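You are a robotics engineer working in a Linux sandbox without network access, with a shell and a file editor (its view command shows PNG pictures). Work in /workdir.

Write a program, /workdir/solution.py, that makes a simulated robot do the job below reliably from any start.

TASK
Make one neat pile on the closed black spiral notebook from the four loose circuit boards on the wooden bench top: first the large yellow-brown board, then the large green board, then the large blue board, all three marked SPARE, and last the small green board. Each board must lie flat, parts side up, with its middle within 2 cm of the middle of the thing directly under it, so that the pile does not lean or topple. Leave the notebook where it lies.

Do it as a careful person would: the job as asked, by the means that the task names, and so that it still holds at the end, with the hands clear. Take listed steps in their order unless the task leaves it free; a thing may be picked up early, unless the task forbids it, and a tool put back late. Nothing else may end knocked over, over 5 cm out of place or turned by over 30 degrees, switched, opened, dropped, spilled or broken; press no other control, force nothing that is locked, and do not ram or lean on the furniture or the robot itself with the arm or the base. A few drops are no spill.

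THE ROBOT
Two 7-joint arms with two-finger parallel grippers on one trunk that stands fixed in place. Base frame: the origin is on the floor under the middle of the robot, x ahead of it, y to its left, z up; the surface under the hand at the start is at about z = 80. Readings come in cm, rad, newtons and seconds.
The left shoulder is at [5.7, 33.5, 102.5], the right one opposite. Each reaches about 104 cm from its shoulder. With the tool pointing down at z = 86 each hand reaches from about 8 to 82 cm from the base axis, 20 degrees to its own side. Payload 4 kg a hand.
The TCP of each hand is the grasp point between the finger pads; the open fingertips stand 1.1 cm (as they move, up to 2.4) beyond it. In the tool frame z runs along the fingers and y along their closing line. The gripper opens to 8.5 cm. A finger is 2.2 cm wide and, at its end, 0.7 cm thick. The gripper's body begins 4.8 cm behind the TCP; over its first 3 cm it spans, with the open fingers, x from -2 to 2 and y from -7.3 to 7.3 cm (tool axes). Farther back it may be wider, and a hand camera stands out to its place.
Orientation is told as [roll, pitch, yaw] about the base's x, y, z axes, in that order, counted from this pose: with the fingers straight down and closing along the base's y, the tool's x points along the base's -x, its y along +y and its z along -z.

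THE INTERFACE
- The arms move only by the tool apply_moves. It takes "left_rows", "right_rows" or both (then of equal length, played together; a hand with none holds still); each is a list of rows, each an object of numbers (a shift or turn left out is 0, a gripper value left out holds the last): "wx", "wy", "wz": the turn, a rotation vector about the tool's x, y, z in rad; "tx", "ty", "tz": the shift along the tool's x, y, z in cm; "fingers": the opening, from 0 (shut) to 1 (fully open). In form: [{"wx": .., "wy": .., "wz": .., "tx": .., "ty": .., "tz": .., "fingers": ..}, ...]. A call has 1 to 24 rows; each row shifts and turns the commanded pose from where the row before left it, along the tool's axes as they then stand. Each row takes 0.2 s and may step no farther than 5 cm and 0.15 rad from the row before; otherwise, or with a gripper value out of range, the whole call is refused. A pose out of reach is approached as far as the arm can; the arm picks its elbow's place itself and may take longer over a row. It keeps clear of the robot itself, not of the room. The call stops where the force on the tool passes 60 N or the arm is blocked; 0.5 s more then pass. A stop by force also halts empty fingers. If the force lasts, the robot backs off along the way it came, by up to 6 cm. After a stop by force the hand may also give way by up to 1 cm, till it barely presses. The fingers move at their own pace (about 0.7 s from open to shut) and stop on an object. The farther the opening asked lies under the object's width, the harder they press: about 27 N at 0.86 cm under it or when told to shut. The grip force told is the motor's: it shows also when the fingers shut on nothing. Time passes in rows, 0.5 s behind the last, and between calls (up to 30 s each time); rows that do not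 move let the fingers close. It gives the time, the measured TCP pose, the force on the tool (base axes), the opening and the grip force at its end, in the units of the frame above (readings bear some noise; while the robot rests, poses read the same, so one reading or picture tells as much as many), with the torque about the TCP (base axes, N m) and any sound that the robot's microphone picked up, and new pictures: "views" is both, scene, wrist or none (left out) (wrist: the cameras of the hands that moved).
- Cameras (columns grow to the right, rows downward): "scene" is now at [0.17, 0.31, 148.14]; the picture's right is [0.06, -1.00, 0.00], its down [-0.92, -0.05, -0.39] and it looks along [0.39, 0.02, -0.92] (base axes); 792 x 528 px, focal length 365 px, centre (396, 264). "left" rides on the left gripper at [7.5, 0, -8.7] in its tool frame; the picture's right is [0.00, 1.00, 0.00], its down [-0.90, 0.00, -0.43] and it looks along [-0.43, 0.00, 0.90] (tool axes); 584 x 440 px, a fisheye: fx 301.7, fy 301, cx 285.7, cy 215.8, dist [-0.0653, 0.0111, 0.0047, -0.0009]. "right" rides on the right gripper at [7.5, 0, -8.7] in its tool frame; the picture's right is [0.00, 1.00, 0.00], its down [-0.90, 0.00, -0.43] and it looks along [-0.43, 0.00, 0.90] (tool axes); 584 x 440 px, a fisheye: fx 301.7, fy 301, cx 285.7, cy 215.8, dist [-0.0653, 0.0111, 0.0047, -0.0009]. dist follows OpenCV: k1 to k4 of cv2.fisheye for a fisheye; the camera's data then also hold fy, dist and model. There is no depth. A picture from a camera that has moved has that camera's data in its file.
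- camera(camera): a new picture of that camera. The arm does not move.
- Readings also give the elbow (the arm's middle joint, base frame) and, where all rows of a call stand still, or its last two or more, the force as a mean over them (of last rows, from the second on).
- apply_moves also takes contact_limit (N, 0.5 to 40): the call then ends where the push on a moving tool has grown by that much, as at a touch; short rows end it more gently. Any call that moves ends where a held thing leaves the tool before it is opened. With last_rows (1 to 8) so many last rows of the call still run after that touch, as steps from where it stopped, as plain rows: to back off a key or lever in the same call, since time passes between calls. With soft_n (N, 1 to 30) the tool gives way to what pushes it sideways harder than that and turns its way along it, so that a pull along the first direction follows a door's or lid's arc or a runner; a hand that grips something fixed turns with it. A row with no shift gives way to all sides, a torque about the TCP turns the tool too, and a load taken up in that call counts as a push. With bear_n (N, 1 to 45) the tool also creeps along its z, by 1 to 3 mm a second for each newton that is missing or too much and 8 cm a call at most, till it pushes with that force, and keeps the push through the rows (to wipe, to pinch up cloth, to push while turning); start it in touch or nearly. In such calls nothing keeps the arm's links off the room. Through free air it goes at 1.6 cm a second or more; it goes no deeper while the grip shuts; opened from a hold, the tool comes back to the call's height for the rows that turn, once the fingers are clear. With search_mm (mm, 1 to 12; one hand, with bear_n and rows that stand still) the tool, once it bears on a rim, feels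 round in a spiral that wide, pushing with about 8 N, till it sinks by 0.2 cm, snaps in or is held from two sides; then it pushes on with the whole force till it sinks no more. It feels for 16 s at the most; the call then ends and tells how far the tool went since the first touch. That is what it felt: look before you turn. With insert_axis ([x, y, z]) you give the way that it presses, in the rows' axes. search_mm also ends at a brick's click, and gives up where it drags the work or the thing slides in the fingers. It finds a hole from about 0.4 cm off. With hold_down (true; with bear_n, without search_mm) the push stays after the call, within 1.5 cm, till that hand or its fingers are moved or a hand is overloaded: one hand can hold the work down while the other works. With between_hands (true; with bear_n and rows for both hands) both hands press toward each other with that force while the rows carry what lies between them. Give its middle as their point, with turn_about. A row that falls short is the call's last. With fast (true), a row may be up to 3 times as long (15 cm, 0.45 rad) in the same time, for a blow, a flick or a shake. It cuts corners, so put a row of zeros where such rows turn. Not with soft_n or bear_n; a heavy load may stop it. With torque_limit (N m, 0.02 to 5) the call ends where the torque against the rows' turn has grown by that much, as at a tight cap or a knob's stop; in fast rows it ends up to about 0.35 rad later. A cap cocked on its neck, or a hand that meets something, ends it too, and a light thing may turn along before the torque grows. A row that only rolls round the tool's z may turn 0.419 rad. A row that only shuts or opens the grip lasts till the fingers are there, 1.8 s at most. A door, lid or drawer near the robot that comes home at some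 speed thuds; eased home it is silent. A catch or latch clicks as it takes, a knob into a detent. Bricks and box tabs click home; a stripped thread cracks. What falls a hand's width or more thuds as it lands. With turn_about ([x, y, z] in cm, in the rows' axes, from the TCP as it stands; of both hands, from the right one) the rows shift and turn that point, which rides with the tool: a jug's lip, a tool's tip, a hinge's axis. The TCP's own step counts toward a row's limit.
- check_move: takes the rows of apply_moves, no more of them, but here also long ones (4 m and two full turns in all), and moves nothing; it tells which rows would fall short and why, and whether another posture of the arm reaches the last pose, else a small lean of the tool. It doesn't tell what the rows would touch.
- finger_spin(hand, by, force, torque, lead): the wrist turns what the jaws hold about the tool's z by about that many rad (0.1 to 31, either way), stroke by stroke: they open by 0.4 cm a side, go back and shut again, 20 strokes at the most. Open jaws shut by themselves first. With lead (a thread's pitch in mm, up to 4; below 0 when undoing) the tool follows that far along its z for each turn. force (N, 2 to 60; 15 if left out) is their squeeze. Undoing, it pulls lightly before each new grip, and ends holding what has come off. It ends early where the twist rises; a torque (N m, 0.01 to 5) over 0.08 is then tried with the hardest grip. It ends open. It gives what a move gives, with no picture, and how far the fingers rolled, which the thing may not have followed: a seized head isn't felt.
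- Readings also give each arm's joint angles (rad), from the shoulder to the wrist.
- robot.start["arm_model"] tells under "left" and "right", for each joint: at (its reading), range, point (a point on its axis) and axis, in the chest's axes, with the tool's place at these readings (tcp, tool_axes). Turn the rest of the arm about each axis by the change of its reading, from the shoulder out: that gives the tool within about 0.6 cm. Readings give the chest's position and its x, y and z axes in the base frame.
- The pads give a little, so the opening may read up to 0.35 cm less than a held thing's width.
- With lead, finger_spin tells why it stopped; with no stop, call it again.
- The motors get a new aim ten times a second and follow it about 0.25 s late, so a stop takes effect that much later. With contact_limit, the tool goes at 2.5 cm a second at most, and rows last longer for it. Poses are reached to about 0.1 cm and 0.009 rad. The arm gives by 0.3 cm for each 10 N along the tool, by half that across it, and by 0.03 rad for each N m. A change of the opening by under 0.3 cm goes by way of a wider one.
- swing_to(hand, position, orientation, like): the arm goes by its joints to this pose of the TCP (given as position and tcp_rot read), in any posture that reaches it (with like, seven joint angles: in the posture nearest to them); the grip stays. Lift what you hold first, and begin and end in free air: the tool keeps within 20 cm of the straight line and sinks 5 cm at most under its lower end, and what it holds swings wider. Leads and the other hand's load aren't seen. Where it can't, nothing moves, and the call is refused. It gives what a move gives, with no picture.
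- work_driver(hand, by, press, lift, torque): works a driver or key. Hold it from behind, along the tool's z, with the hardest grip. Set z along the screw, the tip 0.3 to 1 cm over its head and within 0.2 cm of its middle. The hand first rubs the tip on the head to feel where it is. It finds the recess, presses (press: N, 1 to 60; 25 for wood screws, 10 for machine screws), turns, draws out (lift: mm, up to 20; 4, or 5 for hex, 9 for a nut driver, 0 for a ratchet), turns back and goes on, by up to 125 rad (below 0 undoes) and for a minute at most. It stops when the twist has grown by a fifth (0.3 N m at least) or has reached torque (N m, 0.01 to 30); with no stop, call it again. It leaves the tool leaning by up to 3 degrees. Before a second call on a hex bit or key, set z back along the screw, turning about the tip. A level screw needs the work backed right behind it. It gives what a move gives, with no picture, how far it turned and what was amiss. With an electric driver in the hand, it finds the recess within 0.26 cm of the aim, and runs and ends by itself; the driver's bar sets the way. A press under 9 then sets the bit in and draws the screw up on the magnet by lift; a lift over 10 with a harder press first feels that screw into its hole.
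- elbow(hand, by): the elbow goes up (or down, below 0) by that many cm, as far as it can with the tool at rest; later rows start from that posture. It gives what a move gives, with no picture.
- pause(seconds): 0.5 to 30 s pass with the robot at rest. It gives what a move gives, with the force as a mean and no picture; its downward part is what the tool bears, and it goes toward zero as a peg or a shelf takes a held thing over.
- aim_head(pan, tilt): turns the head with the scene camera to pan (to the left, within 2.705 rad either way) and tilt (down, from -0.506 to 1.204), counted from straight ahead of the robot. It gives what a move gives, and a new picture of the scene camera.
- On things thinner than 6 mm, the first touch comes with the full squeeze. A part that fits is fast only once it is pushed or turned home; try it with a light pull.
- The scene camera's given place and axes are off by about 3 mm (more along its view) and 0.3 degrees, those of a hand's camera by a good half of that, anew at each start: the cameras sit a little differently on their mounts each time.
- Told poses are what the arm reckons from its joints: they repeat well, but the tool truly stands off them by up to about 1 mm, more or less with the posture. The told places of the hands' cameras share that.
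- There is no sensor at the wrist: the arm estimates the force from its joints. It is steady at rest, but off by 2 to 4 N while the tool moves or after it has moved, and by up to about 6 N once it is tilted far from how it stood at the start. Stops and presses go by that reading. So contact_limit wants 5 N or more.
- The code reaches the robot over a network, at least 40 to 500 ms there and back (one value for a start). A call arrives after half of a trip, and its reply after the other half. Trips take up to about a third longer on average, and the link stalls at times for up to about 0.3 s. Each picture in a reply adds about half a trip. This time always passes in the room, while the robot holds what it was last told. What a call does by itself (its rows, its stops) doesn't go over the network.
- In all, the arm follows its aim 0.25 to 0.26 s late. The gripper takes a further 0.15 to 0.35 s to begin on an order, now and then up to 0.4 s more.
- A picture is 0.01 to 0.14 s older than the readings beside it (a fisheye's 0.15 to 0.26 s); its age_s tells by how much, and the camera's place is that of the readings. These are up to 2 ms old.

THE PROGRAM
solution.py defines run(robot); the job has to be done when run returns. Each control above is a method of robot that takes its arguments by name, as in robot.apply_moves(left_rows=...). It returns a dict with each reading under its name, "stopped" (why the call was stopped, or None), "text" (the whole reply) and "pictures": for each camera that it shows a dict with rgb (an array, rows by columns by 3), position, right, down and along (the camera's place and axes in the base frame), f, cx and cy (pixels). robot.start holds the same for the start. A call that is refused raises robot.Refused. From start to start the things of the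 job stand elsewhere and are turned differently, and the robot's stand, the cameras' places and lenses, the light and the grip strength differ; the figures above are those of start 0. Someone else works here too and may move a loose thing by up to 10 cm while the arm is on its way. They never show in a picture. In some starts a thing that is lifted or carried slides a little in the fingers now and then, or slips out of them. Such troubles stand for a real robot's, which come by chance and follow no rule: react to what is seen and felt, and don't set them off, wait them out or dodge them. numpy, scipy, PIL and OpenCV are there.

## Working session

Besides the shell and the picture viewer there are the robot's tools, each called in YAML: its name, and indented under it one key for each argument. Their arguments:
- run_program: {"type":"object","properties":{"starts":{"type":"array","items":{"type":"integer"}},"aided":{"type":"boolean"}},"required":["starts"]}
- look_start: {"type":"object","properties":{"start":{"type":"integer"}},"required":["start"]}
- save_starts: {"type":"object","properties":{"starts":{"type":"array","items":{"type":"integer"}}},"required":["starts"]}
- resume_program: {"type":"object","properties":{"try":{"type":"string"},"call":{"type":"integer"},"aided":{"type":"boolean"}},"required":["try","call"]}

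Start 0 reads:
time_s: 0.0
left_position: [48.59, 24.29, 103.26]
left_tcp_rot: [-0.002, -0.002, 0.0]
left_ft_force: [0.0, 0.0, 0.0]
left_wrist_torque: [0.0, 0.0, 0.0]
left_grip_width: 8.53
left_finger_force: 0.2
left_joint angles: [-0.49, 0.543, -1.127, 1.496, 0.492, 1.41, 2.485]
left_elbow: [24.29, 43.8, 138.8]
right_position: [52.56, -13.81, 102.46]
right_tcp_rot: [-0.001, 0.0, 0.0]
right_ft_force: [0.0, 0.0, 0.0]
right_wrist_torque: [0.0, 0.0, 0.0]
right_grip_width: 8.53
right_finger_force: 0.0
right_joint angles: [0.024, 0.565, -0.651, 1.274, 0.335, 1.41, 2.491]
right_elbow: [28.22, -33.1, 138.21]
chest position: [0.0, 0.0, 102.49]
chest axes: [[1.0, 0.0004, 0.0], [-0.0004, 1.0, 0.0], [0.0, 0.0, 1.0]]
head pan, tilt: [0.054, 1.175]
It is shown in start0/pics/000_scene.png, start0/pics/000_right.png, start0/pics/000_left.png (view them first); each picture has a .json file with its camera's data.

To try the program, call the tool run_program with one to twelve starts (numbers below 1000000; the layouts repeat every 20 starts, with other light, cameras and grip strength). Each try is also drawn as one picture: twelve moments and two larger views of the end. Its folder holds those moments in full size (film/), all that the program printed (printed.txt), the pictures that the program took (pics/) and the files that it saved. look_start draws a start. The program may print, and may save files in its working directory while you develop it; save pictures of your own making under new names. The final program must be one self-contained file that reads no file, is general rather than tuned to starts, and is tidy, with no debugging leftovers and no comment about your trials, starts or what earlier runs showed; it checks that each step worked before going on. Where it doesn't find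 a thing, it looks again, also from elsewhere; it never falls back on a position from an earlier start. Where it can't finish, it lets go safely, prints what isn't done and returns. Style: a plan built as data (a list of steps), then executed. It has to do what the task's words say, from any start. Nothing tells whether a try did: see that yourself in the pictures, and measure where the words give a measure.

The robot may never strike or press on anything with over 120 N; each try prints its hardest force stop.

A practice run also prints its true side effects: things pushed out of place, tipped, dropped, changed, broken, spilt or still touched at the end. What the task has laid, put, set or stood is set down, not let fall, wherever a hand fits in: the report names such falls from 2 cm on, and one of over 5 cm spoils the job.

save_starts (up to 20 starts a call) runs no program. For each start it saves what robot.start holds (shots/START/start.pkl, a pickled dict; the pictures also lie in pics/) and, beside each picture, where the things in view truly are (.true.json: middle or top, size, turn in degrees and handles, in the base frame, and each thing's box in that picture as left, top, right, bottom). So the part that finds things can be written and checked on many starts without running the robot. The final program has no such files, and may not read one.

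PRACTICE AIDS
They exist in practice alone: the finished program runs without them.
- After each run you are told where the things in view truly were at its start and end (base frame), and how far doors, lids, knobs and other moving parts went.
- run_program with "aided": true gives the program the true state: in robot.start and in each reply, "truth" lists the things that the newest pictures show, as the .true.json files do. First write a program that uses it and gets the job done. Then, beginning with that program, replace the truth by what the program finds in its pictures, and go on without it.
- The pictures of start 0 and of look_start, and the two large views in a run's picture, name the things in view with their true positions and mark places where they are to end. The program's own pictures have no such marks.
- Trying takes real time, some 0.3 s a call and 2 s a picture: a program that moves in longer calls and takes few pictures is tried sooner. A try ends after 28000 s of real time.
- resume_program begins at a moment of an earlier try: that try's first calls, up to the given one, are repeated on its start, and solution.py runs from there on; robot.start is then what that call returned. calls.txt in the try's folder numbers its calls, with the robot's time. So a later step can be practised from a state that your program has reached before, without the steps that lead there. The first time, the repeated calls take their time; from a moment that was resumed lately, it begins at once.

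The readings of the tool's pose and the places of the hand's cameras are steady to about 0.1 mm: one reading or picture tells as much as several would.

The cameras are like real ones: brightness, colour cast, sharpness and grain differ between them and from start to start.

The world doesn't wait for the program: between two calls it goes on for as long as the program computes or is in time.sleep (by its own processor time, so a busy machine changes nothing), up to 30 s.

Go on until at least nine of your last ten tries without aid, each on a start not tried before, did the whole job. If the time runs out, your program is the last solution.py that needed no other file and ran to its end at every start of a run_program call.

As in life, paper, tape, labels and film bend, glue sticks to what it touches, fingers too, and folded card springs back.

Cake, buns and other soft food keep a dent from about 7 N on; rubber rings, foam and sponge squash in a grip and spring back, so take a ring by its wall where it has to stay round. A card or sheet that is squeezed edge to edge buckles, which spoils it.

```bash
cd /workdir; ls -laR . | head -50; cat start0/pics/*.json; nproc; python3 -V
```

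```text
.:
total 16
drwxr-xr-x  4 agent agent 4096 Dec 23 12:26 .
drwxr-xr-x 22 root  root  4096 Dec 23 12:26 ..
drwxr-xr-x  2 agent agent 4096 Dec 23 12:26 pics
drwxr-xr-x  3 agent agent 4096 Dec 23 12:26 start0

./pics:
total 8
drwxr-xr-x 2 agent agent 4096 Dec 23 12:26 .
drwxr-xr-x 4 agent agent 4096 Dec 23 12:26 ..

./start0:
total 12
drwxr-xr-x 3 agent agent 4096 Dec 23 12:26 .
drwxr-xr-x 4 agent agent 4096 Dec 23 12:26 ..
drwxr-xr-x 2 agent agent 4096 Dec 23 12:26 pics

./start0/pics:
total 1304
drwxr-xr-x 2 agent agent   4096 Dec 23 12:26 .
drwxr-xr-x 3 agent agent   4096 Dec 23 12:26 ..
-rw-r--r-- 1 agent agent    270 Jan  1  1970 000_left.json
-rw-r--r-- 1 agent agent 338680 Jan  1  1970 000_left.png
-rw-r--r-- 1 agent agent    273 Jan  1  1970 000_right.json
-rw-r--r-- 1 agent agent 353988 Jan  1  1970 000_right.png
-rw-r--r-- 1 agent agent    192 Jan  1  1970 000_scene.json
-rw-r--r-- 1 agent agent 617524 Jan  1  1970 000_scene.png
{"position": [41.05, 24.38, 111.91], "right": [0.0002, 1.0, -0.0032], "down": [0.9013, 0.0012, 0.4333], "along": [0.4333, -0.003, -0.9013], "f": 301.7, "cx": 285.7, "cy": 215.8, "fy": 301.0, "dist": [-0.0653, 0.0111, 0.0047, -0.0009], "model": "fisheye", "age_s": 0.245}{"position": [45.13, -13.87, 111.27], "right": [-0.0007, 1.0, -0.0023], "down": [0.9021, 0.0016, 0.4314], "along": [0.4314, -0.0018, -0.9021], "f": 301.7, "cx": 285.7, "cy": 215.8, "fy": 301.0, "dist": [-0.0653, 0.0111, 0.0047, -0.0009], "model": "fisheye", "age_s": 0.168}{"position": [0.17, 0.31, 148.14], "right": [0.0553, -0.9985, 0.0], "down": [-0.9211, -0.051, -0.386], "along": [0.3854, 0.0214, -0.9225], "f": 364.9, "cx": 396.0, "cy": 264.0, "age_s": 0.046}2
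Python 3.13.15
```

View /workdir/start0/pics/000_scene.png

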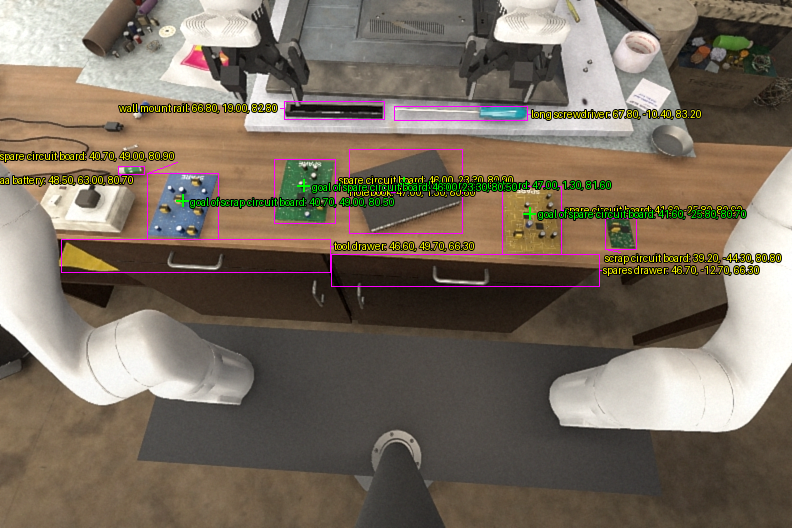

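View /workdir/start0/pics/000_right.png

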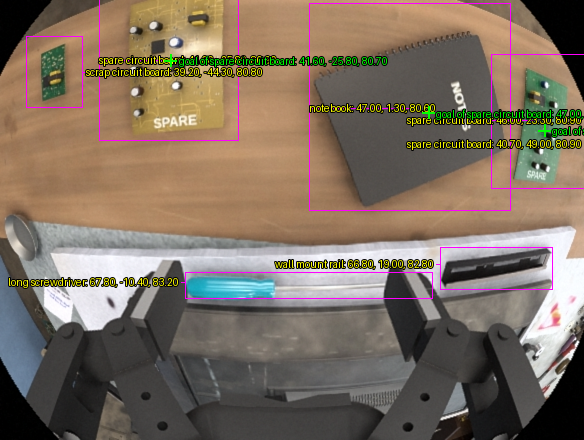

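View /workdir/start0/pics/000_left.png

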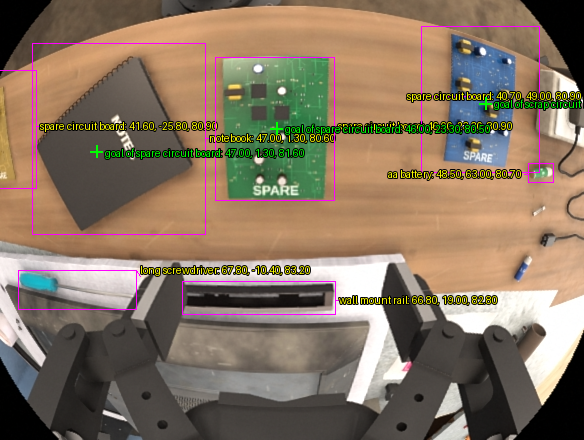

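save_starts:
  starts: [0,1,2,3,4,5,6,7,8,9,10,11,12,13,14,15,16,17,18,19]

```text
shots/0: start.pkl, pics/000_scene.true.json, pics/000_right.true.json, pics/000_left.true.json
shots/1: start.pkl, pics/000_scene.true.json, pics/000_right.true.json, pics/000_left.true.json
shots/2: start.pkl, pics/000_scene.true.json, pics/000_right.true.json, pics/000_left.true.json
shots/3: start.pkl, pics/000_scene.true.json, pics/000_right.true.json, pics/000_left.true.json
shots/4: start.pkl, pics/000_scene.true.json, pics/000_right.true.json, pics/000_left.true.json
shots/5: start.pkl, pics/000_scene.true.json, pics/000_right.true.json, pics/000_left.true.json
shots/6: start.pkl, pics/000_scene.true.json, pics/000_right.true.json, pics/000_left.true.json
shots/7: start.pkl, pics/000_scene.true.json, pics/000_right.true.json, pics/000_left.true.json
shots/8: start.pkl, pics/000_scene.true.json, pics/000_right.true.json, pics/000_left.true.json
shots/9: start.pkl, pics/000_scene.true.json, pics/000_right.true.json, pics/000_left.true.json
shots/10: start.pkl, pics/000_scene.true.json, pics/000_right.true.json, pics/000_left.true.json
shots/11: start.pkl, pics/000_scene.true.json, pics/000_right.true.json, pics/000_left.true.json
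shots/12: start.pkl, pics/000_scene.true.json, pics/000_right.true.json, pics/000_left.true.json
shots/13: start.pkl, pics/000_scene.true.json, pics/000_right.true.json, pics/000_left.true.json
shots/14: start.pkl, pics/000_scene.true.json, pics/000_right.true.json, pics/000_left.true.json
shots/15: start.pkl, pics/000_scene.true.json, pics/000_right.true.json, pics/000_left.true.json
shots/16: start.pkl, pics/000_scene.true.json, pics/000_right.true.json, pics/000_left.true.json
shots/17: start.pkl, pics/000_scene.true.json, pics/000_right.true.json, pics/000_left.true.json
shots/18: start.pkl, pics/000_scene.true.json, pics/000_right.true.json, pics/000_left.true.json
shots/19: start.pkl, pics/000_scene.true.json, pics/000_right.true.json, pics/000_left.true.json
```

```bash
cd /workdir; ls shots/0/pics; cat shots/0/pics/000_scene.true.json; python3 -c "
import pickle
d=pickle.load(open('shots/0/start.pkl','rb'))
for k,v in d.items():
    if k=='pictures':
        for c,p in v.items(): print(c,{a:(b if a!='rgb' else b.shape) for a,b in p.items()})
    else: print(k,repr(v))
"
```

```text
000_left.json
000_left.png
000_left.true.json
000_right.json
000_right.png
000_right.true.json
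000_scene.json
000_scene.png
000_scene.true.json
{"time_s": 0.0, "things": [{"name": "spare circuit board", "centre": [41.6, -25.8, 80.9], "size": [11.0, 16.0, 1.8], "yaw": 90.0, "tilt": 0, "foot_top_z": [80.0, 81.8], "box": [502, 186, 561, 254]}, {"name": "notebook", "centre": [47.0, 1.3, 80.6], "size": [15.5, 21.0, 1.3], "yaw": 24.0, "tilt": 0, "foot_top_z": [80.0, 81.3], "box": [349, 149, 462, 233]}, {"name": "spare circuit board", "centre": [46.0, 23.3, 80.9], "size": [11.0, 16.0, 1.7], "yaw": 90.0, "tilt": 0, "foot_top_z": [80.0, 81.7], "box": [274, 159, 335, 223]}, {"name": "spare circuit board", "centre": [40.7, 49.0, 80.9], "size": [11.0, 16.0, 1.8], "yaw": 90.0, "tilt": 0, "foot_top_z": [80.0, 81.8], "box": [147, 173, 218, 239]}, {"name": "scrap circuit board", "centre": [39.2, -44.3, 80.8], "size": [5.0, 7.0, 1.6], "yaw": 90.0, "tilt": 0, "foot_top_z": [80.0, 81.6], "box": [605, 218, 636, 249]}, {"name": "long screwdriver", "centre": [67.8, -10.4, 83.2], "size": [30.8, 2.5, 2.9], "yaw": 91.0, "tilt": 30, "foot_top_z": [81.3, 85.1], "box": [394, 106, 527, 120]}, {"name": "wall mount rail", "centre": [66.8, 19.0, 82.8], "size": [23.0, 3.2, 1.8], "yaw": 92.0, "tilt": 0, "foot_top_z": [82.0, 83.7], "box": [284, 101, 384, 119]}, {"name": "spares drawer", "centre": [46.7, -12.7, 66.3], "handles": [[30.6, -12.7, 69.0]], "moves": "slides", "axis": [-1.0, 0.0, 0.0], "now": 0.0, "shut_open": [0.0, 28.0], "box": [331, 254, 599, 286]}, {"name": "aa battery", "centre": [48.5, 63.0, 80.7], "size": [5.0, 1.4, 1.4], "yaw": 100.0, "tilt": 0, "foot_top_z": [80.0, 81.4], "box": [118, 166, 144, 174]}, {"name": "tool drawer", "centre": [46.6, 49.7, 66.3], "handles": [[30.6, 49.7, 69.0]], "moves": "slides", "axis": [-1.0, 0.0, 0.0], "now": -0.0, "shut_open": [0.0, 28.0], "box": [61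, 239, 330, 272]}]}stopped None
text 'time_s: 0.0\nleft_position: [48.59, 24.29, 103.26]\nleft_tcp_rot: [-0.002, -0.002, 0.0]\nleft_ft_force: [0.0, 0.0, 0.0]\nleft_wrist_torque: [0.0, 0.0, 0.0]\nleft_grip_width: 8.53\nleft_finger_force: 0.2\nleft_joint angles: [-0.49, 0.543, -1.127, 1.496, 0.492, 1.41, 2.485]\nleft_elbow: [24.29, 43.8, 138.8]\nright_position: [52.56, -13.81, 102.46]\nright_tcp_rot: [-0.001, 0.0, 0.0]\nright_ft_force: [0.0, 0.0, 0.0]\nright_wrist_torque: [0.0, 0.0, 0.0]\nright_grip_width: 8.53\nright_finger_force: 0.0\nright_joint angles: [0.024, 0.565, -0.651, 1.274, 0.335, 1.41, 2.491]\nright_elbow: [28.22, -33.1, 138.21]\nchest position: [0.0, 0.0, 102.49]\nchest axes: [[1.0, 0.0004, 0.0], [-0.0004, 1.0, 0.0], [0.0, 0.0, 1.0]]\nhead pan, tilt: [0.054, 1.175]'
time_s 0.0
left_position [48.59, 24.29, 103.26]
left_tcp_rot [-0.002, -0.002, 0.0]
left_ft_force [0.0, 0.0, 0.0]
left_wrist_torque [0.0, 0.0, 0.0]
left_grip_width 8.53
left_finger_force 0.2
left_joint angles [-0.49, 0.543, -1.127, 1.496, 0.492, 1.41, 2.485]
left_elbow [24.29, 43.8, 138.8]
right_position [52.56, -13.81, 102.46]
right_tcp_rot [-0.001, 0.0, 0.0]
right_ft_force [0.0, 0.0, 0.0]
right_wrist_torque [0.0, 0.0, 0.0]
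right_grip_width 8.53
right_finger_force 0.0
right_joint angles [0.024, 0.565, -0.651, 1.274, 0.335, 1.41, 2.491]
right_elbow [28.22, -33.1, 138.21]
chest position [0.0, 0.0, 102.49]
chest axes [[1.0, 0.0004, 0.0], [-0.0004, 1.0, 0.0], [0.0, 0.0, 1.0]]
head pan, tilt [0.054, 1.175]
scene {'position': array([  0.17,   0.31, 148.14]), 'right': array([ 0.0553, -0.9985,  0.    ]), 'down': array([-0.9211, -0.051 , -0.386 ]), 'along': array([ 0.3854,  0.0214, -0.9225]), 'f': 364.9, 'cx': 396.0, 'cy': 264.0, 'age_s': 0.046, 'rgb': (528, 792, 3)}
right {'position': array([ 45.13, -13.87, 111.27]), 'right': array([-7.0e-04,  1.0e+00, -2.3e-03]), 'down': array([0.9021, 0.0016, 0.4314]), 'along': array([ 0.4314, -0.0018, -0.9021]), 'f': 301.7, 'cx': 285.7, 'cy': 215.8, 'fy': 301.0, 'dist': array([-0.0653,  0.0111,  0.0047, -0.0009]), 'model': 'fisheye', 'age_s': 0.168, 'rgb': (440, 584, 3)}
left {'position': array([ 41.05,  24.38, 111.91]), 'right': array([ 2.0e-04,  1.0e+00, -3.2e-03]), 'down': array([0.9013, 0.0012, 0.4333]), 'along': array([ 0.4333, -0.003 , -0.9013]), 'f': 301.7, 'cx': 285.7, 'cy': 215.8, 'fy': 301.0, 'dist': array([-0.0653,  0.0111,  0.0047, -0.0009]), 'model': 'fisheye', 'age_s': 0.245, 'rgb': (440, 584, 3)}
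arm_model {'left': {'at': [-0.49079, 0.54192, -1.12731, 1.49592, 0.49131, 1.41058, 2.48483], 'range': [[-3.05433, 3.05433], [-2.19911, 2.19911], [-3.05433, 3.05433], [0.03491, 2.53073], [-3.05433, 3.05433], [-2.04204, 2.04204], [-3.05433, 3.05433]], 'point': [[6.0, 33.0, -12.84], [5.75, 33.47, 0.0], [15.02, 39.15, 18.02], [24.28, 43.79, 36.34], [40.27, 30.74, 33.37], [48.54, 24.34, 31.71], [48.57, 24.29, 14.97]], 'axis': [[0.0, 0.0, -1.0], [-0.4714, 0.8819, 0.0], [0.4549, 0.2431, 0.8567], [0.4802, 0.7432, -0.4659], [0.7819, -0.6034, -0.1567], [0.611, 0.7917, 0.0001], [0.0023, -0.0017, -1.0]], 'slides': [False, False, False, False, False, False, False], 'tcp': [48.61, 24.27, 0.76], 'tool_axes': [[-1.0, 0.0005, -0.0023], [0.0005, 1.0, -0.0017], [0.0023, -0.0017, -1.0]]}, 'right': {'at': [0.02374, 0.56479, -0.65083, 1.27357, 0.33528, 1.41058, 2.49111], 'range': [[-3.05433, 3.05433], [-2.19911, 2.19911], [-3.05433, 3.05433], [0.03491, 2.53073], [-3.05433, 3.05433], [-2.04204, 2.04204], [-3.05433, 3.05433]], 'point': [[6.0, -33.0, -12.84], [6.01, -33.54, 0.0], [17.29, -33.91, 17.77], [28.21, -33.14, 35.75], [44.24, -20.17, 32.62], [52.55, -13.82, 30.93], [52.54, -13.82, 14.18]], 'axis': [[0.0, 0.0, 1.0], [-0.0238, 0.9997, 0.0], [-0.5351, -0.0127, -0.8447], [-0.5305, 0.7832, 0.3243], [-0.7853, -0.5981, 0.1598], [-0.606, 0.7955, -0.0006], [-0.0001, 0.0007, 1.0]], 'slides': [False, False, False, False, False, False, False], 'tcp': [52.54, -13.83, -0.02], 'tool_axes': [[-1.0, -0.0004, -0.0001], [-0.0004, 1.0, -0.0007], [0.0001, -0.0007, -1.0]]}}
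```

```bash
cd /workdir; python3 -c "
from PIL import Image
for g in range(5):
    im=Image.new('RGB',(792*2,528*2))
    for i in range(4):
        im.paste(Image.open(f'shots/{g*4+i}/pics/000_scene.png'),((i%2)*792,(i//2)*528))
    im.save(f'pics/scenes{g}.png')
"; pip list 2>/dev/null; free -g
```

```text
               total        used        free      shared  buff/cache   available
Mem:               3           0           3           0           0           3
Swap:              0           0           0
```

View /workdir/pics/scenes0.png

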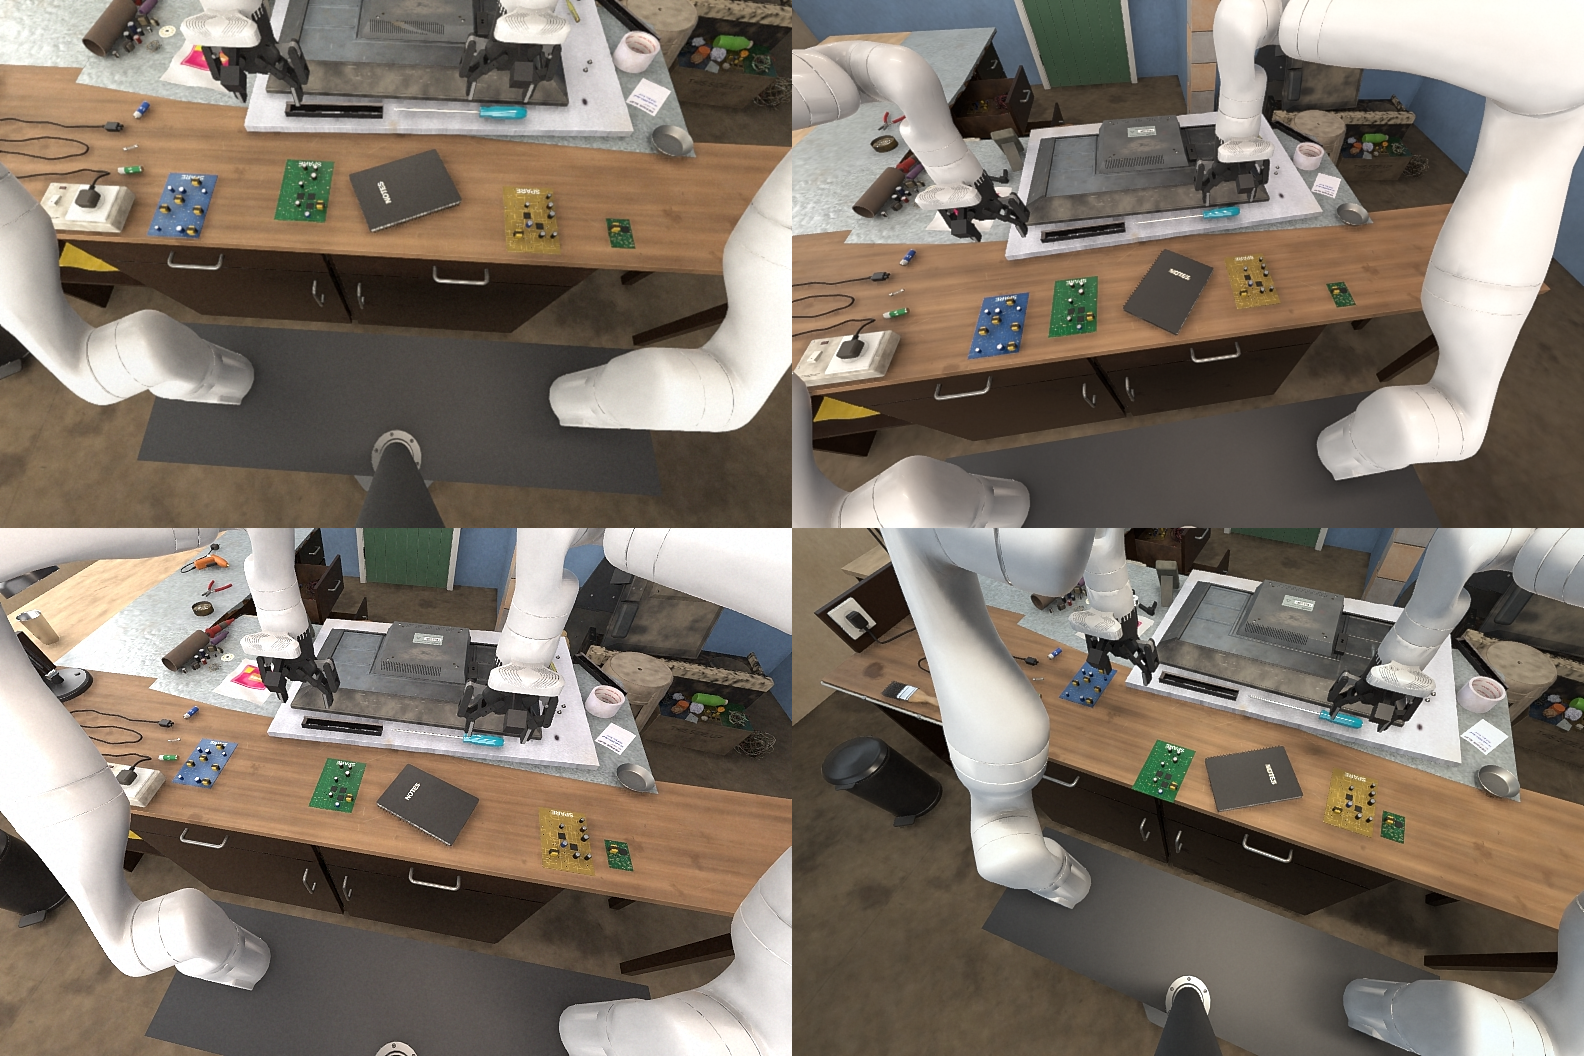

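```bash
cd /workdir; python3 -c "
import json,pickle
for s in range(20):
    d=pickle.load(open(f'shots/{s}/start.pkl','rb'))
    print('--',s,d['left_position'],d['right_position'],d['chest position'],d['chest axes'][0],d['head pan, tilt'])
    seen={}
    for c in ('scene','left','right'):
        for t in json.load(open(f'shots/{s}/pics/000_{c}.true.json'))['things']:
            seen.setdefault((t['name'],tuple(t['centre'])),(t,c))
    for (n,c),(t,cam) in sorted(seen.items()):
        if 'board' in n or 'note' in n: print('  ',n[:5],c,t['size'],t['yaw'],cam)
    print('   ',[(n,c) for (n,c) in seen if not ('board' in n or 'note' in n or 'mount' in n or 'long scr' in n or 'tool dr' in n)])
"
```

```text
-- 0 [48.59, 24.29, 103.26] [52.56, -13.81, 102.46] [0.0, 0.0, 102.49] [1.0, 0.0004, 0.0] [0.054, 1.175]
   noteb (47.0, 1.3, 80.6) [15.5, 21.0, 1.3] 24.0 scene
   scrap (39.2, -44.3, 80.8) [5.0, 7.0, 1.6] 90.0 scene
   spare (40.7, 49.0, 80.9) [11.0, 16.0, 1.8] 90.0 scene
   spare (41.6, -25.8, 80.9) [11.0, 16.0, 1.8] 90.0 scene
   spare (46.0, 23.3, 80.9) [11.0, 16.0, 1.7] 90.0 scene
    [('spares drawer', (46.7, -12.7, 66.3)), ('aa battery', (48.5, 63.0, 80.7))]
-- 1 [52.1, 31.11, 100.01] [51.69, -16.96, 104.16] [0.0, 0.0, 102.49] [1.0, 0.0, 0.0] [-0.145, 0.925]
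   noteb (46.1, -2.7, 80.6) [15.5, 21.0, 1.3] -125.0 scene
   scrap (38.3, -45.2, 80.8) [5.0, 7.0, 1.6] 90.0 scene
   spare (42.3, 38.0, 80.9) [11.0, 16.0, 1.8] 90.0 scene
   spare (44.9, 20.9, 80.9) [11.0, 16.0, 1.7] 90.0 scene
   spare (46.0, -24.0, 80.9) [11.0, 16.0, 1.8] 90.0 scene
    [('aa battery', (48.5, 63.0, 80.7)), ('spares drawer', (46.7, -12.7, 66.3)), ('clear fuse', (55.0, 65.5, 80.3)), ('mains lead plug', (38.4, 65.1, 84.2)), ('aa battery', (66.0, 66.5, 80.7)), ('plastic bag', (83.9, 54.9, 80.4))]
-- 2 [50.5, 28.8, 105.6] [45.19, -8.37, 108.22] [0.01, -0.02, 102.47] [1.0, 0.0, 0.0] [0.183, 0.956]
   noteb (46.8, 1.9, 80.6) [15.5, 21.0, 1.3] -23.0 scene
   scrap (41.0, -42.2, 80.8) [5.0, 7.0, 1.6] 90.0 scene
   spare (42.9, -30.8, 80.9) [11.0, 16.0, 1.8] 90.0 scene
   spare (48.7, 25.2, 80.9) [11.0, 16.0, 1.7] 90.0 scene
   spare (49.3, 62.7, 80.9) [11.0, 16.0, 1.8] 90.0 scene
    [('spares drawer', (46.7, -2.7, 66.3))]
-- 3 [46.97, 33.71, 100.46] [52.49, -14.26, 99.64] [0.01, -0.01, 102.48] [1.0, 0.0004, 0.0] [0.36, 1.079]
   noteb (44.4, 1.8, 80.6) [15.5, 21.0, 1.3] -149.0 scene
   scrap (43.1, -32.2, 80.8) [5.0, 7.0, 1.6] 90.0 scene
   spare (39.0, 23.0, 80.9) [11.0, 16.0, 1.7] 90.0 scene
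   spare (46.6, -22.4, 80.9) [11.0, 16.0, 1.8] 90.0 scene
   spare (58.8, 55.6, 80.9) [11.0, 16.0, 1.8] 90.0 scene
    [('spares drawer', (46.7, -7.7, 66.3)), ('aa battery', (48.5, 68.0, 80.7)), ('mains lead plug', (38.4, 70.1, 84.2)), ('clear fuse', (55.0, 70.5, 80.3))]
-- 4 [51.95, 15.97, 101.37] [42.25, -18.16, 110.34] [0.0, 0.0, 102.48] [1.0, 0.0004, 0.0] [-0.159, 1.178]
   noteb (46.0, -5.0, 80.6) [15.5, 21.0, 1.3] 90.0 scene
   scrap (39.1, -48.9, 80.8) [5.0, 7.0, 1.6] 90.0 scene
   spare (40.7, 10.4, 80.9) [11.0, 16.0, 1.7] 90.0 scene
   spare (46.9, 24.5, 80.9) [11.0, 16.0, 1.8] 90.0 scene
   spare (47.5, -20.8, 80.9) [11.0, 16.0, 1.8] 90.0 scene
    [('spares drawer', (46.7, -12.7, 66.3))]
-- 5 [52.37, 34.55, 104.29] [37.36, -4.35, 108.24] [-0.0, 0.0, 102.49] [1.0, 0.0, 0.0] [0.058, 1.045]
   noteb (40.0, 2.4, 80.6) [15.5, 21.0, 1.3] 161.0 scene
   scrap (49.2, -44.3, 80.8) [5.0, 7.0, 1.6] 90.0 scene
   spare (34.2, -39.1, 80.9) [11.0, 16.0, 1.8] 90.0 scene
   spare (36.9, 35.2, 80.9) [11.0, 16.0, 1.7] 90.0 scene
   spare (46.9, 57.7, 80.9) [11.0, 16.0, 1.8] 90.0 scene
    [('aa battery', (43.5, 68.0, 80.7)), ('spares drawer', (41.7, -7.7, 66.3)), ('clear fuse', (50.0, 70.5, 80.3)), ('plastic bag', (78.9, 59.9, 80.4)), ('aa battery', (61.0, 71.5, 80.7)), ('mains lead plug', (33.4, 70.1, 84.2))]
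-- 6 [41.23, 20.31, 109.86] [40.92, -20.97, 108.37] [0.0, -0.01, 102.49] [1.0, 0.0004, 0.0] [-0.124, 1.133]
   noteb (46.8, -4.2, 80.6) [15.5, 21.0, 1.3] 5.0 scene
   scrap (50.8, -32.4, 80.8) [5.0, 7.0, 1.6] 90.0 scene
   spare (44.9, 35.4, 80.9) [11.0, 16.0, 1.8] 90.0 scene
   spare (45.5, -43.9, 80.9) [11.0, 16.0, 1.8] 90.0 scene
   spare (52.8, 22.7, 80.9) [11.0, 16.0, 1.7] 90.0 scene
    []
-- 7 [41.68, 19.49, 108.52] [42.96, -16.45, 105.55] [-0.0, -0.01, 102.46] [1.0, 0.0, 0.0] [-0.061, 0.827]
   noteb (49.4, 0.9, 80.6) [15.5, 21.0, 1.3] 176.0 scene
   scrap (51.5, -38.1, 80.8) [5.0, 7.0, 1.6] 90.0 scene
   spare (43.5, 19.9, 80.9) [11.0, 16.0, 1.7] 90.0 scene
   spare (54.8, -26.1, 80.9) [11.0, 16.0, 1.8] 90.0 scene
   spare (55.4, 38.9, 80.9) [11.0, 16.0, 1.8] 90.0 scene
    [('spares drawer', (51.7, -2.7, 66.3))]
-- 8 [41.34, 20.17, 110.1] [49.6, -22.36, 102.89] [-0.02, -0.01, 102.46] [1.0, 0.0004, 0.0] [0.037, 0.881]
   noteb (48.9, -5.5, 80.6) [15.5, 21.0, 1.3] 139.0 scene
   scrap (58.1, -52.4, 80.8) [5.0, 7.0, 1.6] 90.0 scene
   spare (54.7, -31.7, 80.9) [11.0, 16.0, 1.8] 90.0 scene
   spare (55.0, 14.7, 80.9) [11.0, 16.0, 1.7] 90.0 scene
   spare (58.1, 48.7, 80.9) [11.0, 16.0, 1.8] 90.0 scene
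    [('spares drawer', (51.7, -12.7, 66.3))]
-- 9 [48.47, 24.76, 105.55] [50.63, -19.85, 102.76] [0.01, 0.0, 102.47] [1.0, 0.0004, 0.0] [0.047, 1.0]
   noteb (49.8, -7.7, 80.6) [15.5, 21.0, 1.3] -177.0 scene
   scrap (42.0, -47.0, 80.8) [5.0, 7.0, 1.6] 90.0 scene
   spare (47.6, -26.0, 80.9) [11.0, 16.0, 1.8] 90.0 scene
   spare (50.3, 14.5, 80.9) [11.0, 16.0, 1.7] 90.0 scene
   spare (52.4, 46.4, 80.9) [11.0, 16.0, 1.8] 90.0 scene
    [('spares drawer', (46.7, -12.7, 66.3))]
-- 10 [53.14, 40.41, 100.98] [37.38, -4.1, 107.21] [-0.01, -0.01, 102.48] [1.0, 0.0, 0.0] [0.082, 1.119]
   noteb (46.8, 7.9, 80.6) [15.5, 21.0, 1.3] -157.0 scene
   scrap (41.5, -44.2, 80.8) [5.0, 7.0, 1.6] 90.0 scene
   spare (47.5, 33.8, 80.9) [11.0, 16.0, 1.7] 90.0 scene
   spare (48.1, -15.9, 80.9) [11.0, 16.0, 1.8] 90.0 scene
   spare (56.4, 49.8, 80.9) [11.0, 16.0, 1.8] 90.0 scene
    [('aa battery', (53.5, 68.0, 80.7)), ('mains lead plug', (43.4, 70.1, 84.2)), ('clear fuse', (60.0, 70.5, 80.3)), ('aa battery', (71.0, 71.5, 80.7)), ('test socket switch', (42.9, 78.1, 83.7)), ('mains lead connector', (65.5, 77.0, 80.7)), ('spares drawer', (51.7, -7.7, 66.3))]
-- 11 [42.16, 18.28, 107.77] [51.84, -16.3, 101.84] [-0.02, -0.0, 102.46] [1.0, 0.0004, 0.0] [-0.127, 1.175]
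   noteb (46.5, -4.6, 80.6) [15.5, 21.0, 1.3] -15.0 scene
   scrap (44.2, -55.9, 80.8) [5.0, 7.0, 1.6] 90.0 scene
   spare (44.1, 18.1, 80.9) [11.0, 16.0, 1.7] 90.0 scene
   spare (52.0, -26.7, 80.9) [11.0, 16.0, 1.8] 90.0 scene
   spare (57.4, 50.0, 80.9) [11.0, 16.0, 1.8] 90.0 scene
    [('spares drawer', (51.7, -12.7, 66.3))]
-- 12 [44.37, 31.41, 103.66] [45.68, -5.17, 99.88] [-0.01, 0.0, 102.48] [1.0, 0.0004, 0.0] [0.278, 1.154]
   noteb (41.1, 4.4, 80.6) [15.5, 21.0, 1.3] 92.0 scene
   scrap (47.4, -32.7, 80.8) [5.0, 7.0, 1.6] 90.0 scene
   spare (45.3, 31.6, 80.9) [11.0, 16.0, 1.7] 90.0 scene
   spare (46.5, -15.9, 80.9) [11.0, 16.0, 1.8] 90.0 scene
   spare (51.2, 49.5, 80.9) [11.0, 16.0, 1.8] 90.0 scene
    [('spares drawer', (46.7, -2.7, 66.3))]
-- 13 [42.35, 17.99, 106.39] [39.95, -22.79, 110.18] [-0.0, -0.0, 102.47] [1.0, 0.0004, 0.0] [-0.103, 0.876]
   noteb (45.7, -5.0, 80.6) [15.5, 21.0, 1.3] 93.0 scene
   scrap (46.4, -49.7, 80.8) [5.0, 7.0, 1.6] 90.0 scene
   spare (47.7, 10.6, 80.9) [11.0, 16.0, 1.7] 90.0 scene
   spare (48.3, -25.8, 80.9) [11.0, 16.0, 1.8] 90.0 scene
   spare (51.4, 31.9, 80.9) [11.0, 16.0, 1.8] 90.0 scene
    []
-- 14 [56.03, 41.95, 100.6] [44.92, -9.92, 108.0] [-0.01, 0.01, 102.5] [1.0, 0.0004, 0.0] [0.066, 1.169]
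   noteb (51.0, 5.0, 80.6) [15.5, 21.0, 1.3] 90.0 scene
   scrap (51.3, -29.8, 80.8) [5.0, 7.0, 1.6] 90.0 scene
   spare (50.8, 21.8, 80.9) [11.0, 16.0, 1.7] 90.0 scene
   spare (51.4, -12.4, 80.9) [11.0, 16.0, 1.8] 90.0 scene
   spare (52.4, 43.3, 80.9) [11.0, 16.0, 1.8] 90.0 scene
    [('aa battery', (53.5, 73.0, 80.7)), ('mains lead plug', (43.4, 75.1, 84.2)), ('clear fuse', (60.0, 75.5, 80.3)), ('aa battery', (71.0, 76.5, 80.7)), ('spares drawer', (51.7, -2.7, 66.3))]
-- 15 [48.32, 24.92, 105.38] [43.83, -13.87, 107.34] [-0.0, 0.01, 102.49] [1.0, 0.0004, 0.0] [0.197, 1.016]
   noteb (47.7, 0.0, 80.6) [15.5, 21.0, 1.3] -76.0 scene
   scrap (52.0, -37.0, 80.8) [5.0, 7.0, 1.6] 90.0 scene
   spare (45.1, 24.9, 80.9) [11.0, 16.0, 1.7] 90.0 scene
   spare (52.4, -24.7, 80.9) [11.0, 16.0, 1.8] 90.0 scene
   spare (54.7, 37.1, 80.9) [11.0, 16.0, 1.8] 90.0 scene
    [('spares drawer', (51.7, -7.7, 66.3))]
-- 16 [45.51, 43.13, 110.37] [37.61, -0.77, 107.15] [0.0, -0.01, 102.48] [1.0, 0.0, 0.0] [0.407, 1.168]
   noteb (40.7, 7.7, 80.6) [15.5, 21.0, 1.3] -118.0 scene
   scrap (50.0, -26.2, 80.8) [5.0, 7.0, 1.6] 90.0 scene
   spare (33.9, 47.5, 80.9) [11.0, 16.0, 1.8] 90.0 scene
   spare (34.9, -14.1, 80.9) [11.0, 16.0, 1.8] 90.0 scene
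   spare (40.4, 31.0, 80.9) [11.0, 16.0, 1.7] 90.0 scene
    [('spares drawer', (41.7, -2.7, 66.3)), ('aa battery', (43.5, 73.0, 80.7)), ('mains lead plug', (33.4, 75.1, 84.2)), ('clear fuse', (50.0, 75.5, 80.3))]
-- 17 [42.56, 17.53, 105.96] [49.94, -21.35, 104.61] [-0.01, 0.0, 102.5] [1.0, 0.0004, 0.0] [0.009, 1.161]
   noteb (41.0, -2.7, 80.6) [15.5, 21.0, 1.3] 100.0 scene
   scrap (31.7, -49.0, 80.8) [5.0, 7.0, 1.6] 90.0 scene
   spare (36.2, 13.7, 80.9) [11.0, 16.0, 1.7] 90.0 scene
   spare (43.1, -27.8, 80.9) [11.0, 16.0, 1.8] 90.0 scene
   spare (43.3, 51.7, 80.9) [11.0, 16.0, 1.8] 90.0 scene
    [('spares drawer', (41.7, -7.7, 66.3)), ('screw dish', (58.5, -54.6, 81.0))]
-- 18 [46.58, 36.72, 110.24] [37.53, -1.79, 104.91] [0.0, -0.01, 102.46] [1.0, 0.0004, 0.0] [0.164, 1.08]
   noteb (41.9, 5.8, 80.6) [15.5, 21.0, 1.3] -53.0 scene
   scrap (53.4, -42.6, 80.8) [5.0, 7.0, 1.6] 90.0 scene
   spare (39.3, -15.3, 80.9) [11.0, 16.0, 1.8] 90.0 scene
   spare (44.2, 29.4, 80.9) [11.0, 16.0, 1.7] 90.0 scene
   spare (47.1, 51.3, 80.9) [11.0, 16.0, 1.8] 90.0 scene
    [('spares drawer', (46.7, -7.7, 66.3)), ('mains lead plug', (38.4, 70.1, 84.2)), ('aa battery', (48.5, 68.0, 80.7))]
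-- 19 [47.53, 26.37, 100.27] [53.43, -9.64, 100.65] [0.02, -0.02, 102.47] [1.0, 0.0, 0.0] [0.147, 0.979]
   noteb (35.4, -2.3, 80.6) [15.5, 21.0, 1.3] 30.0 scene
   scrap (38.4, -42.3, 80.8) [5.0, 7.0, 1.6] 90.0 scene
   spare (34.1, 57.9, 80.9) [11.0, 16.0, 1.8] 90.0 scene
   spare (42.2, -24.3, 80.9) [11.0, 16.0, 1.8] 90.0 scene
   spare (42.4, 18.5, 80.9) [11.0, 16.0, 1.7] 90.0 scene
    [('spares drawer', (41.7, -7.7, 66.3)), ('television', (88.8, 5.0, 85.2)), ('foam sheet', (89.5, 0.2, 81.0))]
```

```bash
cd /workdir; cat > geo.py <<'E'
import numpy as np, cv2
def project(cam,P):
    P=np.asarray(P,float)-cam['position']
    x=P@cam['right'];y=P@cam['down'];z=P@cam['along']
    if 'dist' in cam:
        r=np.hypot(x,y);th=np.arctan2(r,z);k=cam['dist'];t2=th*th
        d=th*(1+t2*(k[0]+t2*(k[1]+t2*(k[2]+t2*k[3]))))
        s=d/np.maximum(r,1e-9)
        return np.stack([cam['cx']+cam['f']*x*s,cam['cy']+cam['fy']*y*s],-1)
    return np.stack([cam['cx']+cam['f']*x/z,cam['cy']+cam['f']*y/z],-1)
def ortho(cam,c,half,z,res=0.03,yaw=0):
    # up = +x, left = +y
    nx=int(2*half[0]/res);ny=int(2*half[1]/res)
    a=half[0]-(np.arange(nx)+.5)*res;b=half[1]-(np.arange(ny)+.5)*res
    A,B=np.meshgrid(a,b,indexing='ij')
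    X=c[0]+A*np.cos(yaw)-B*np.sin(yaw);Y=c[1]+A*np.sin(yaw)+B*np.cos(yaw)
    uv=project(cam,np.stack([X,Y,np.full_like(X,z)],-1)).astype(np.float32)
    return cv2.remap(cam['rgb'],uv[...,0],uv[...,1],cv2.INTER_CUBIC)
E
python3 -c "
import pickle,json,numpy as np
from geo import *
from PIL import Image
rows=[]
for s,items in [(0,[('right',(41.6,-25.8)),('left',(46,23.3))]),(1,[('left',(42.3,38))]),(3,[('right',(46.6,-22.4))])]:
    d=pickle.load(open(f'shots/{s}/start.pkl','rb'))
    for c,p in items: rows.append(ortho(d['pictures'][c],p,(9,6.5),80.16))
r2=[]
for s,items in [(12,[('right',(46.5,-15.9)),('left',(45.3,31.6))]),(14,[('left',(52.4,43.3))]),(6,[('right',(50.8,-32.4))])]:
    d=pickle.load(open(f'shots/{s}/start.pkl','rb'))
    for c,p in items: r2.append(ortho(d['pictures'][c],p,(9,6.5),80.16))
Image.fromarray(np.vstack([np.hstack(rows),np.hstack(r2)])).save('pics/b.png')
"
```

```text
(no output)
```

View /workdir/pics/b.png

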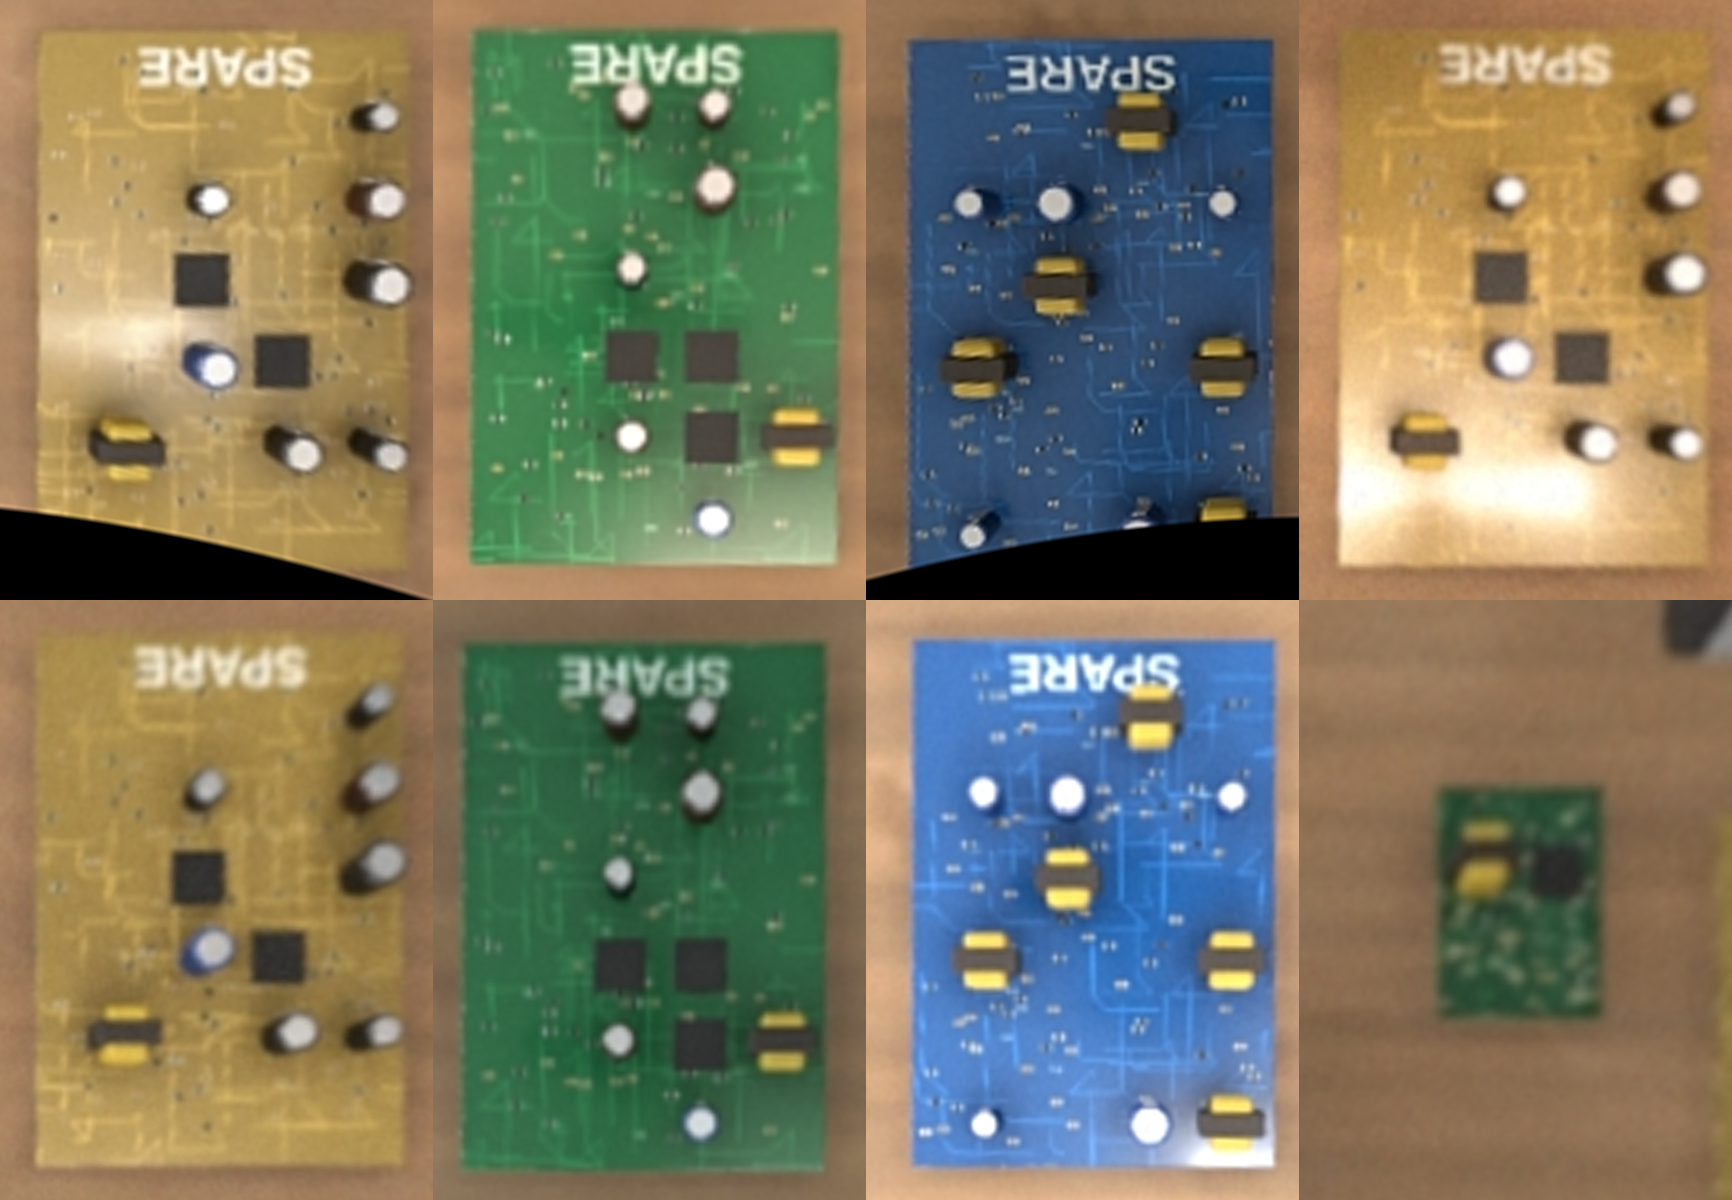

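```bash
cd /workdir; python3 -c "
import pickle,json,numpy as np
from geo import *
from PIL import Image
cols=[]
for s in range(20):
    d=pickle.load(open(f'shots/{s}/start.pkl','rb'))
    T=json.load(open(f'shots/{s}/pics/000_scene.true.json'))['things']
    b=sorted([t for t in T if 'board' in t['name'] or 'note' in t['name']],key=lambda t:(t['name'],t['centre'][1]))
    col=[]
    for t in b:
        p=t['centre']
        col.append(ortho(d['pictures']['scene'],p,(9,6.5),80.16,res=0.15))
    cols.append(np.vstack(col))
Image.fromarray(np.hstack(cols)).save('pics/b.png')
"
cat > solution.py <<'E'
import numpy as np, pickle
from scipy.spatial.transform import Rotation as Rot
R0=np.diag([-1.,1,-1])
class A:
    def __init__(s,robot): s.r=robot; s.last=robot.start
    def pose(s,h): return np.array(s.last[h+'_position']), Rot.from_euler('xyz',s.last[h+'_tcp_rot']).as_matrix()@R0
    def go(s,h,p,yaw=0,f=None,step=4.5,pitch=0,roll=0,**kw):
        p0,Ra=s.pose(h); R1=Rot.from_euler('xyz',[roll,pitch,yaw]).as_matrix()@R0
        rv=Rot.from_matrix(Ra.T@R1).as_rotvec(); d=np.array(p)-p0
        n=int(max(1,np.ceil(np.linalg.norm(d)/step),np.ceil(np.linalg.norm(rv)/.14)))
        rows=[];R=Ra
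        for i in range(n):
            t=R.T@d/n; w=rv/n
            row=dict(tx=t[0],ty=t[1],tz=t[2],wx=w[0],wy=w[1],wz=w[2])
            row={k:float(v) for k,v in row.items()}
            if f is not None: row['fingers']=f
            rows.append(row); R=R@Rot.from_rotvec(w).as_matrix()
        while rows:
            k=dict(kw)
            if len(rows)>24: k.pop('views',None)
            s.last=s.r.apply_moves(**{h+'_rows':rows[:24]},**k); rows=rows[24:]
            if s.last['stopped']: break
        return s.last
def run(robot):
    a=A(robot)
    B={'Y':('right',(41.6,-25.8)),'S':('right',(39.2,-44.3)),'G':('left',(46,23.3)),'B':('left',(40.7,49))}
    out={}
    for k,(h,c) in B.items():
        out[k]=[]
        views=[(5,0,92,0),(5,6,90,0),(5,-6,90,0),(12,0,88,0),(0,0,88,0),(-3,0,87,0)] if k!='S' else [(5,0,88,0),(4,5,86,0),(4,-5,86,0),(-1,0,86,0)]
        for dx,dy,z,yaw in views:
            r=a.go(h,(c[0]+dx,c[1]+dy,z),yaw)
            r=robot.camera(camera=h)
            out[k].append(r['pictures'][h]); print(k,r[h+'_position'],r[h+'_tcp_rot'],r['time_s'])
    pickle.dump(out,open('views.pkl','wb'))
    print(r['text'])
    # probes
    for name,p in [('table',(50,36)),('Bflat',(36.2,49.0)),('Btrafo',(41.0,50.0))]:
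        a.go('left',(p[0],p[1],86),0,f=0)
        r=a.go('left',(p[0],p[1],81.5),0,step=0.1,contact_limit=5)
        print(name,r['text'])
        r=robot.pause(seconds=1);print(r['left_position'],r['left_ft_force'])
        a.go('left',(p[0],p[1],87),0)
E
```

```text
(no output)
```

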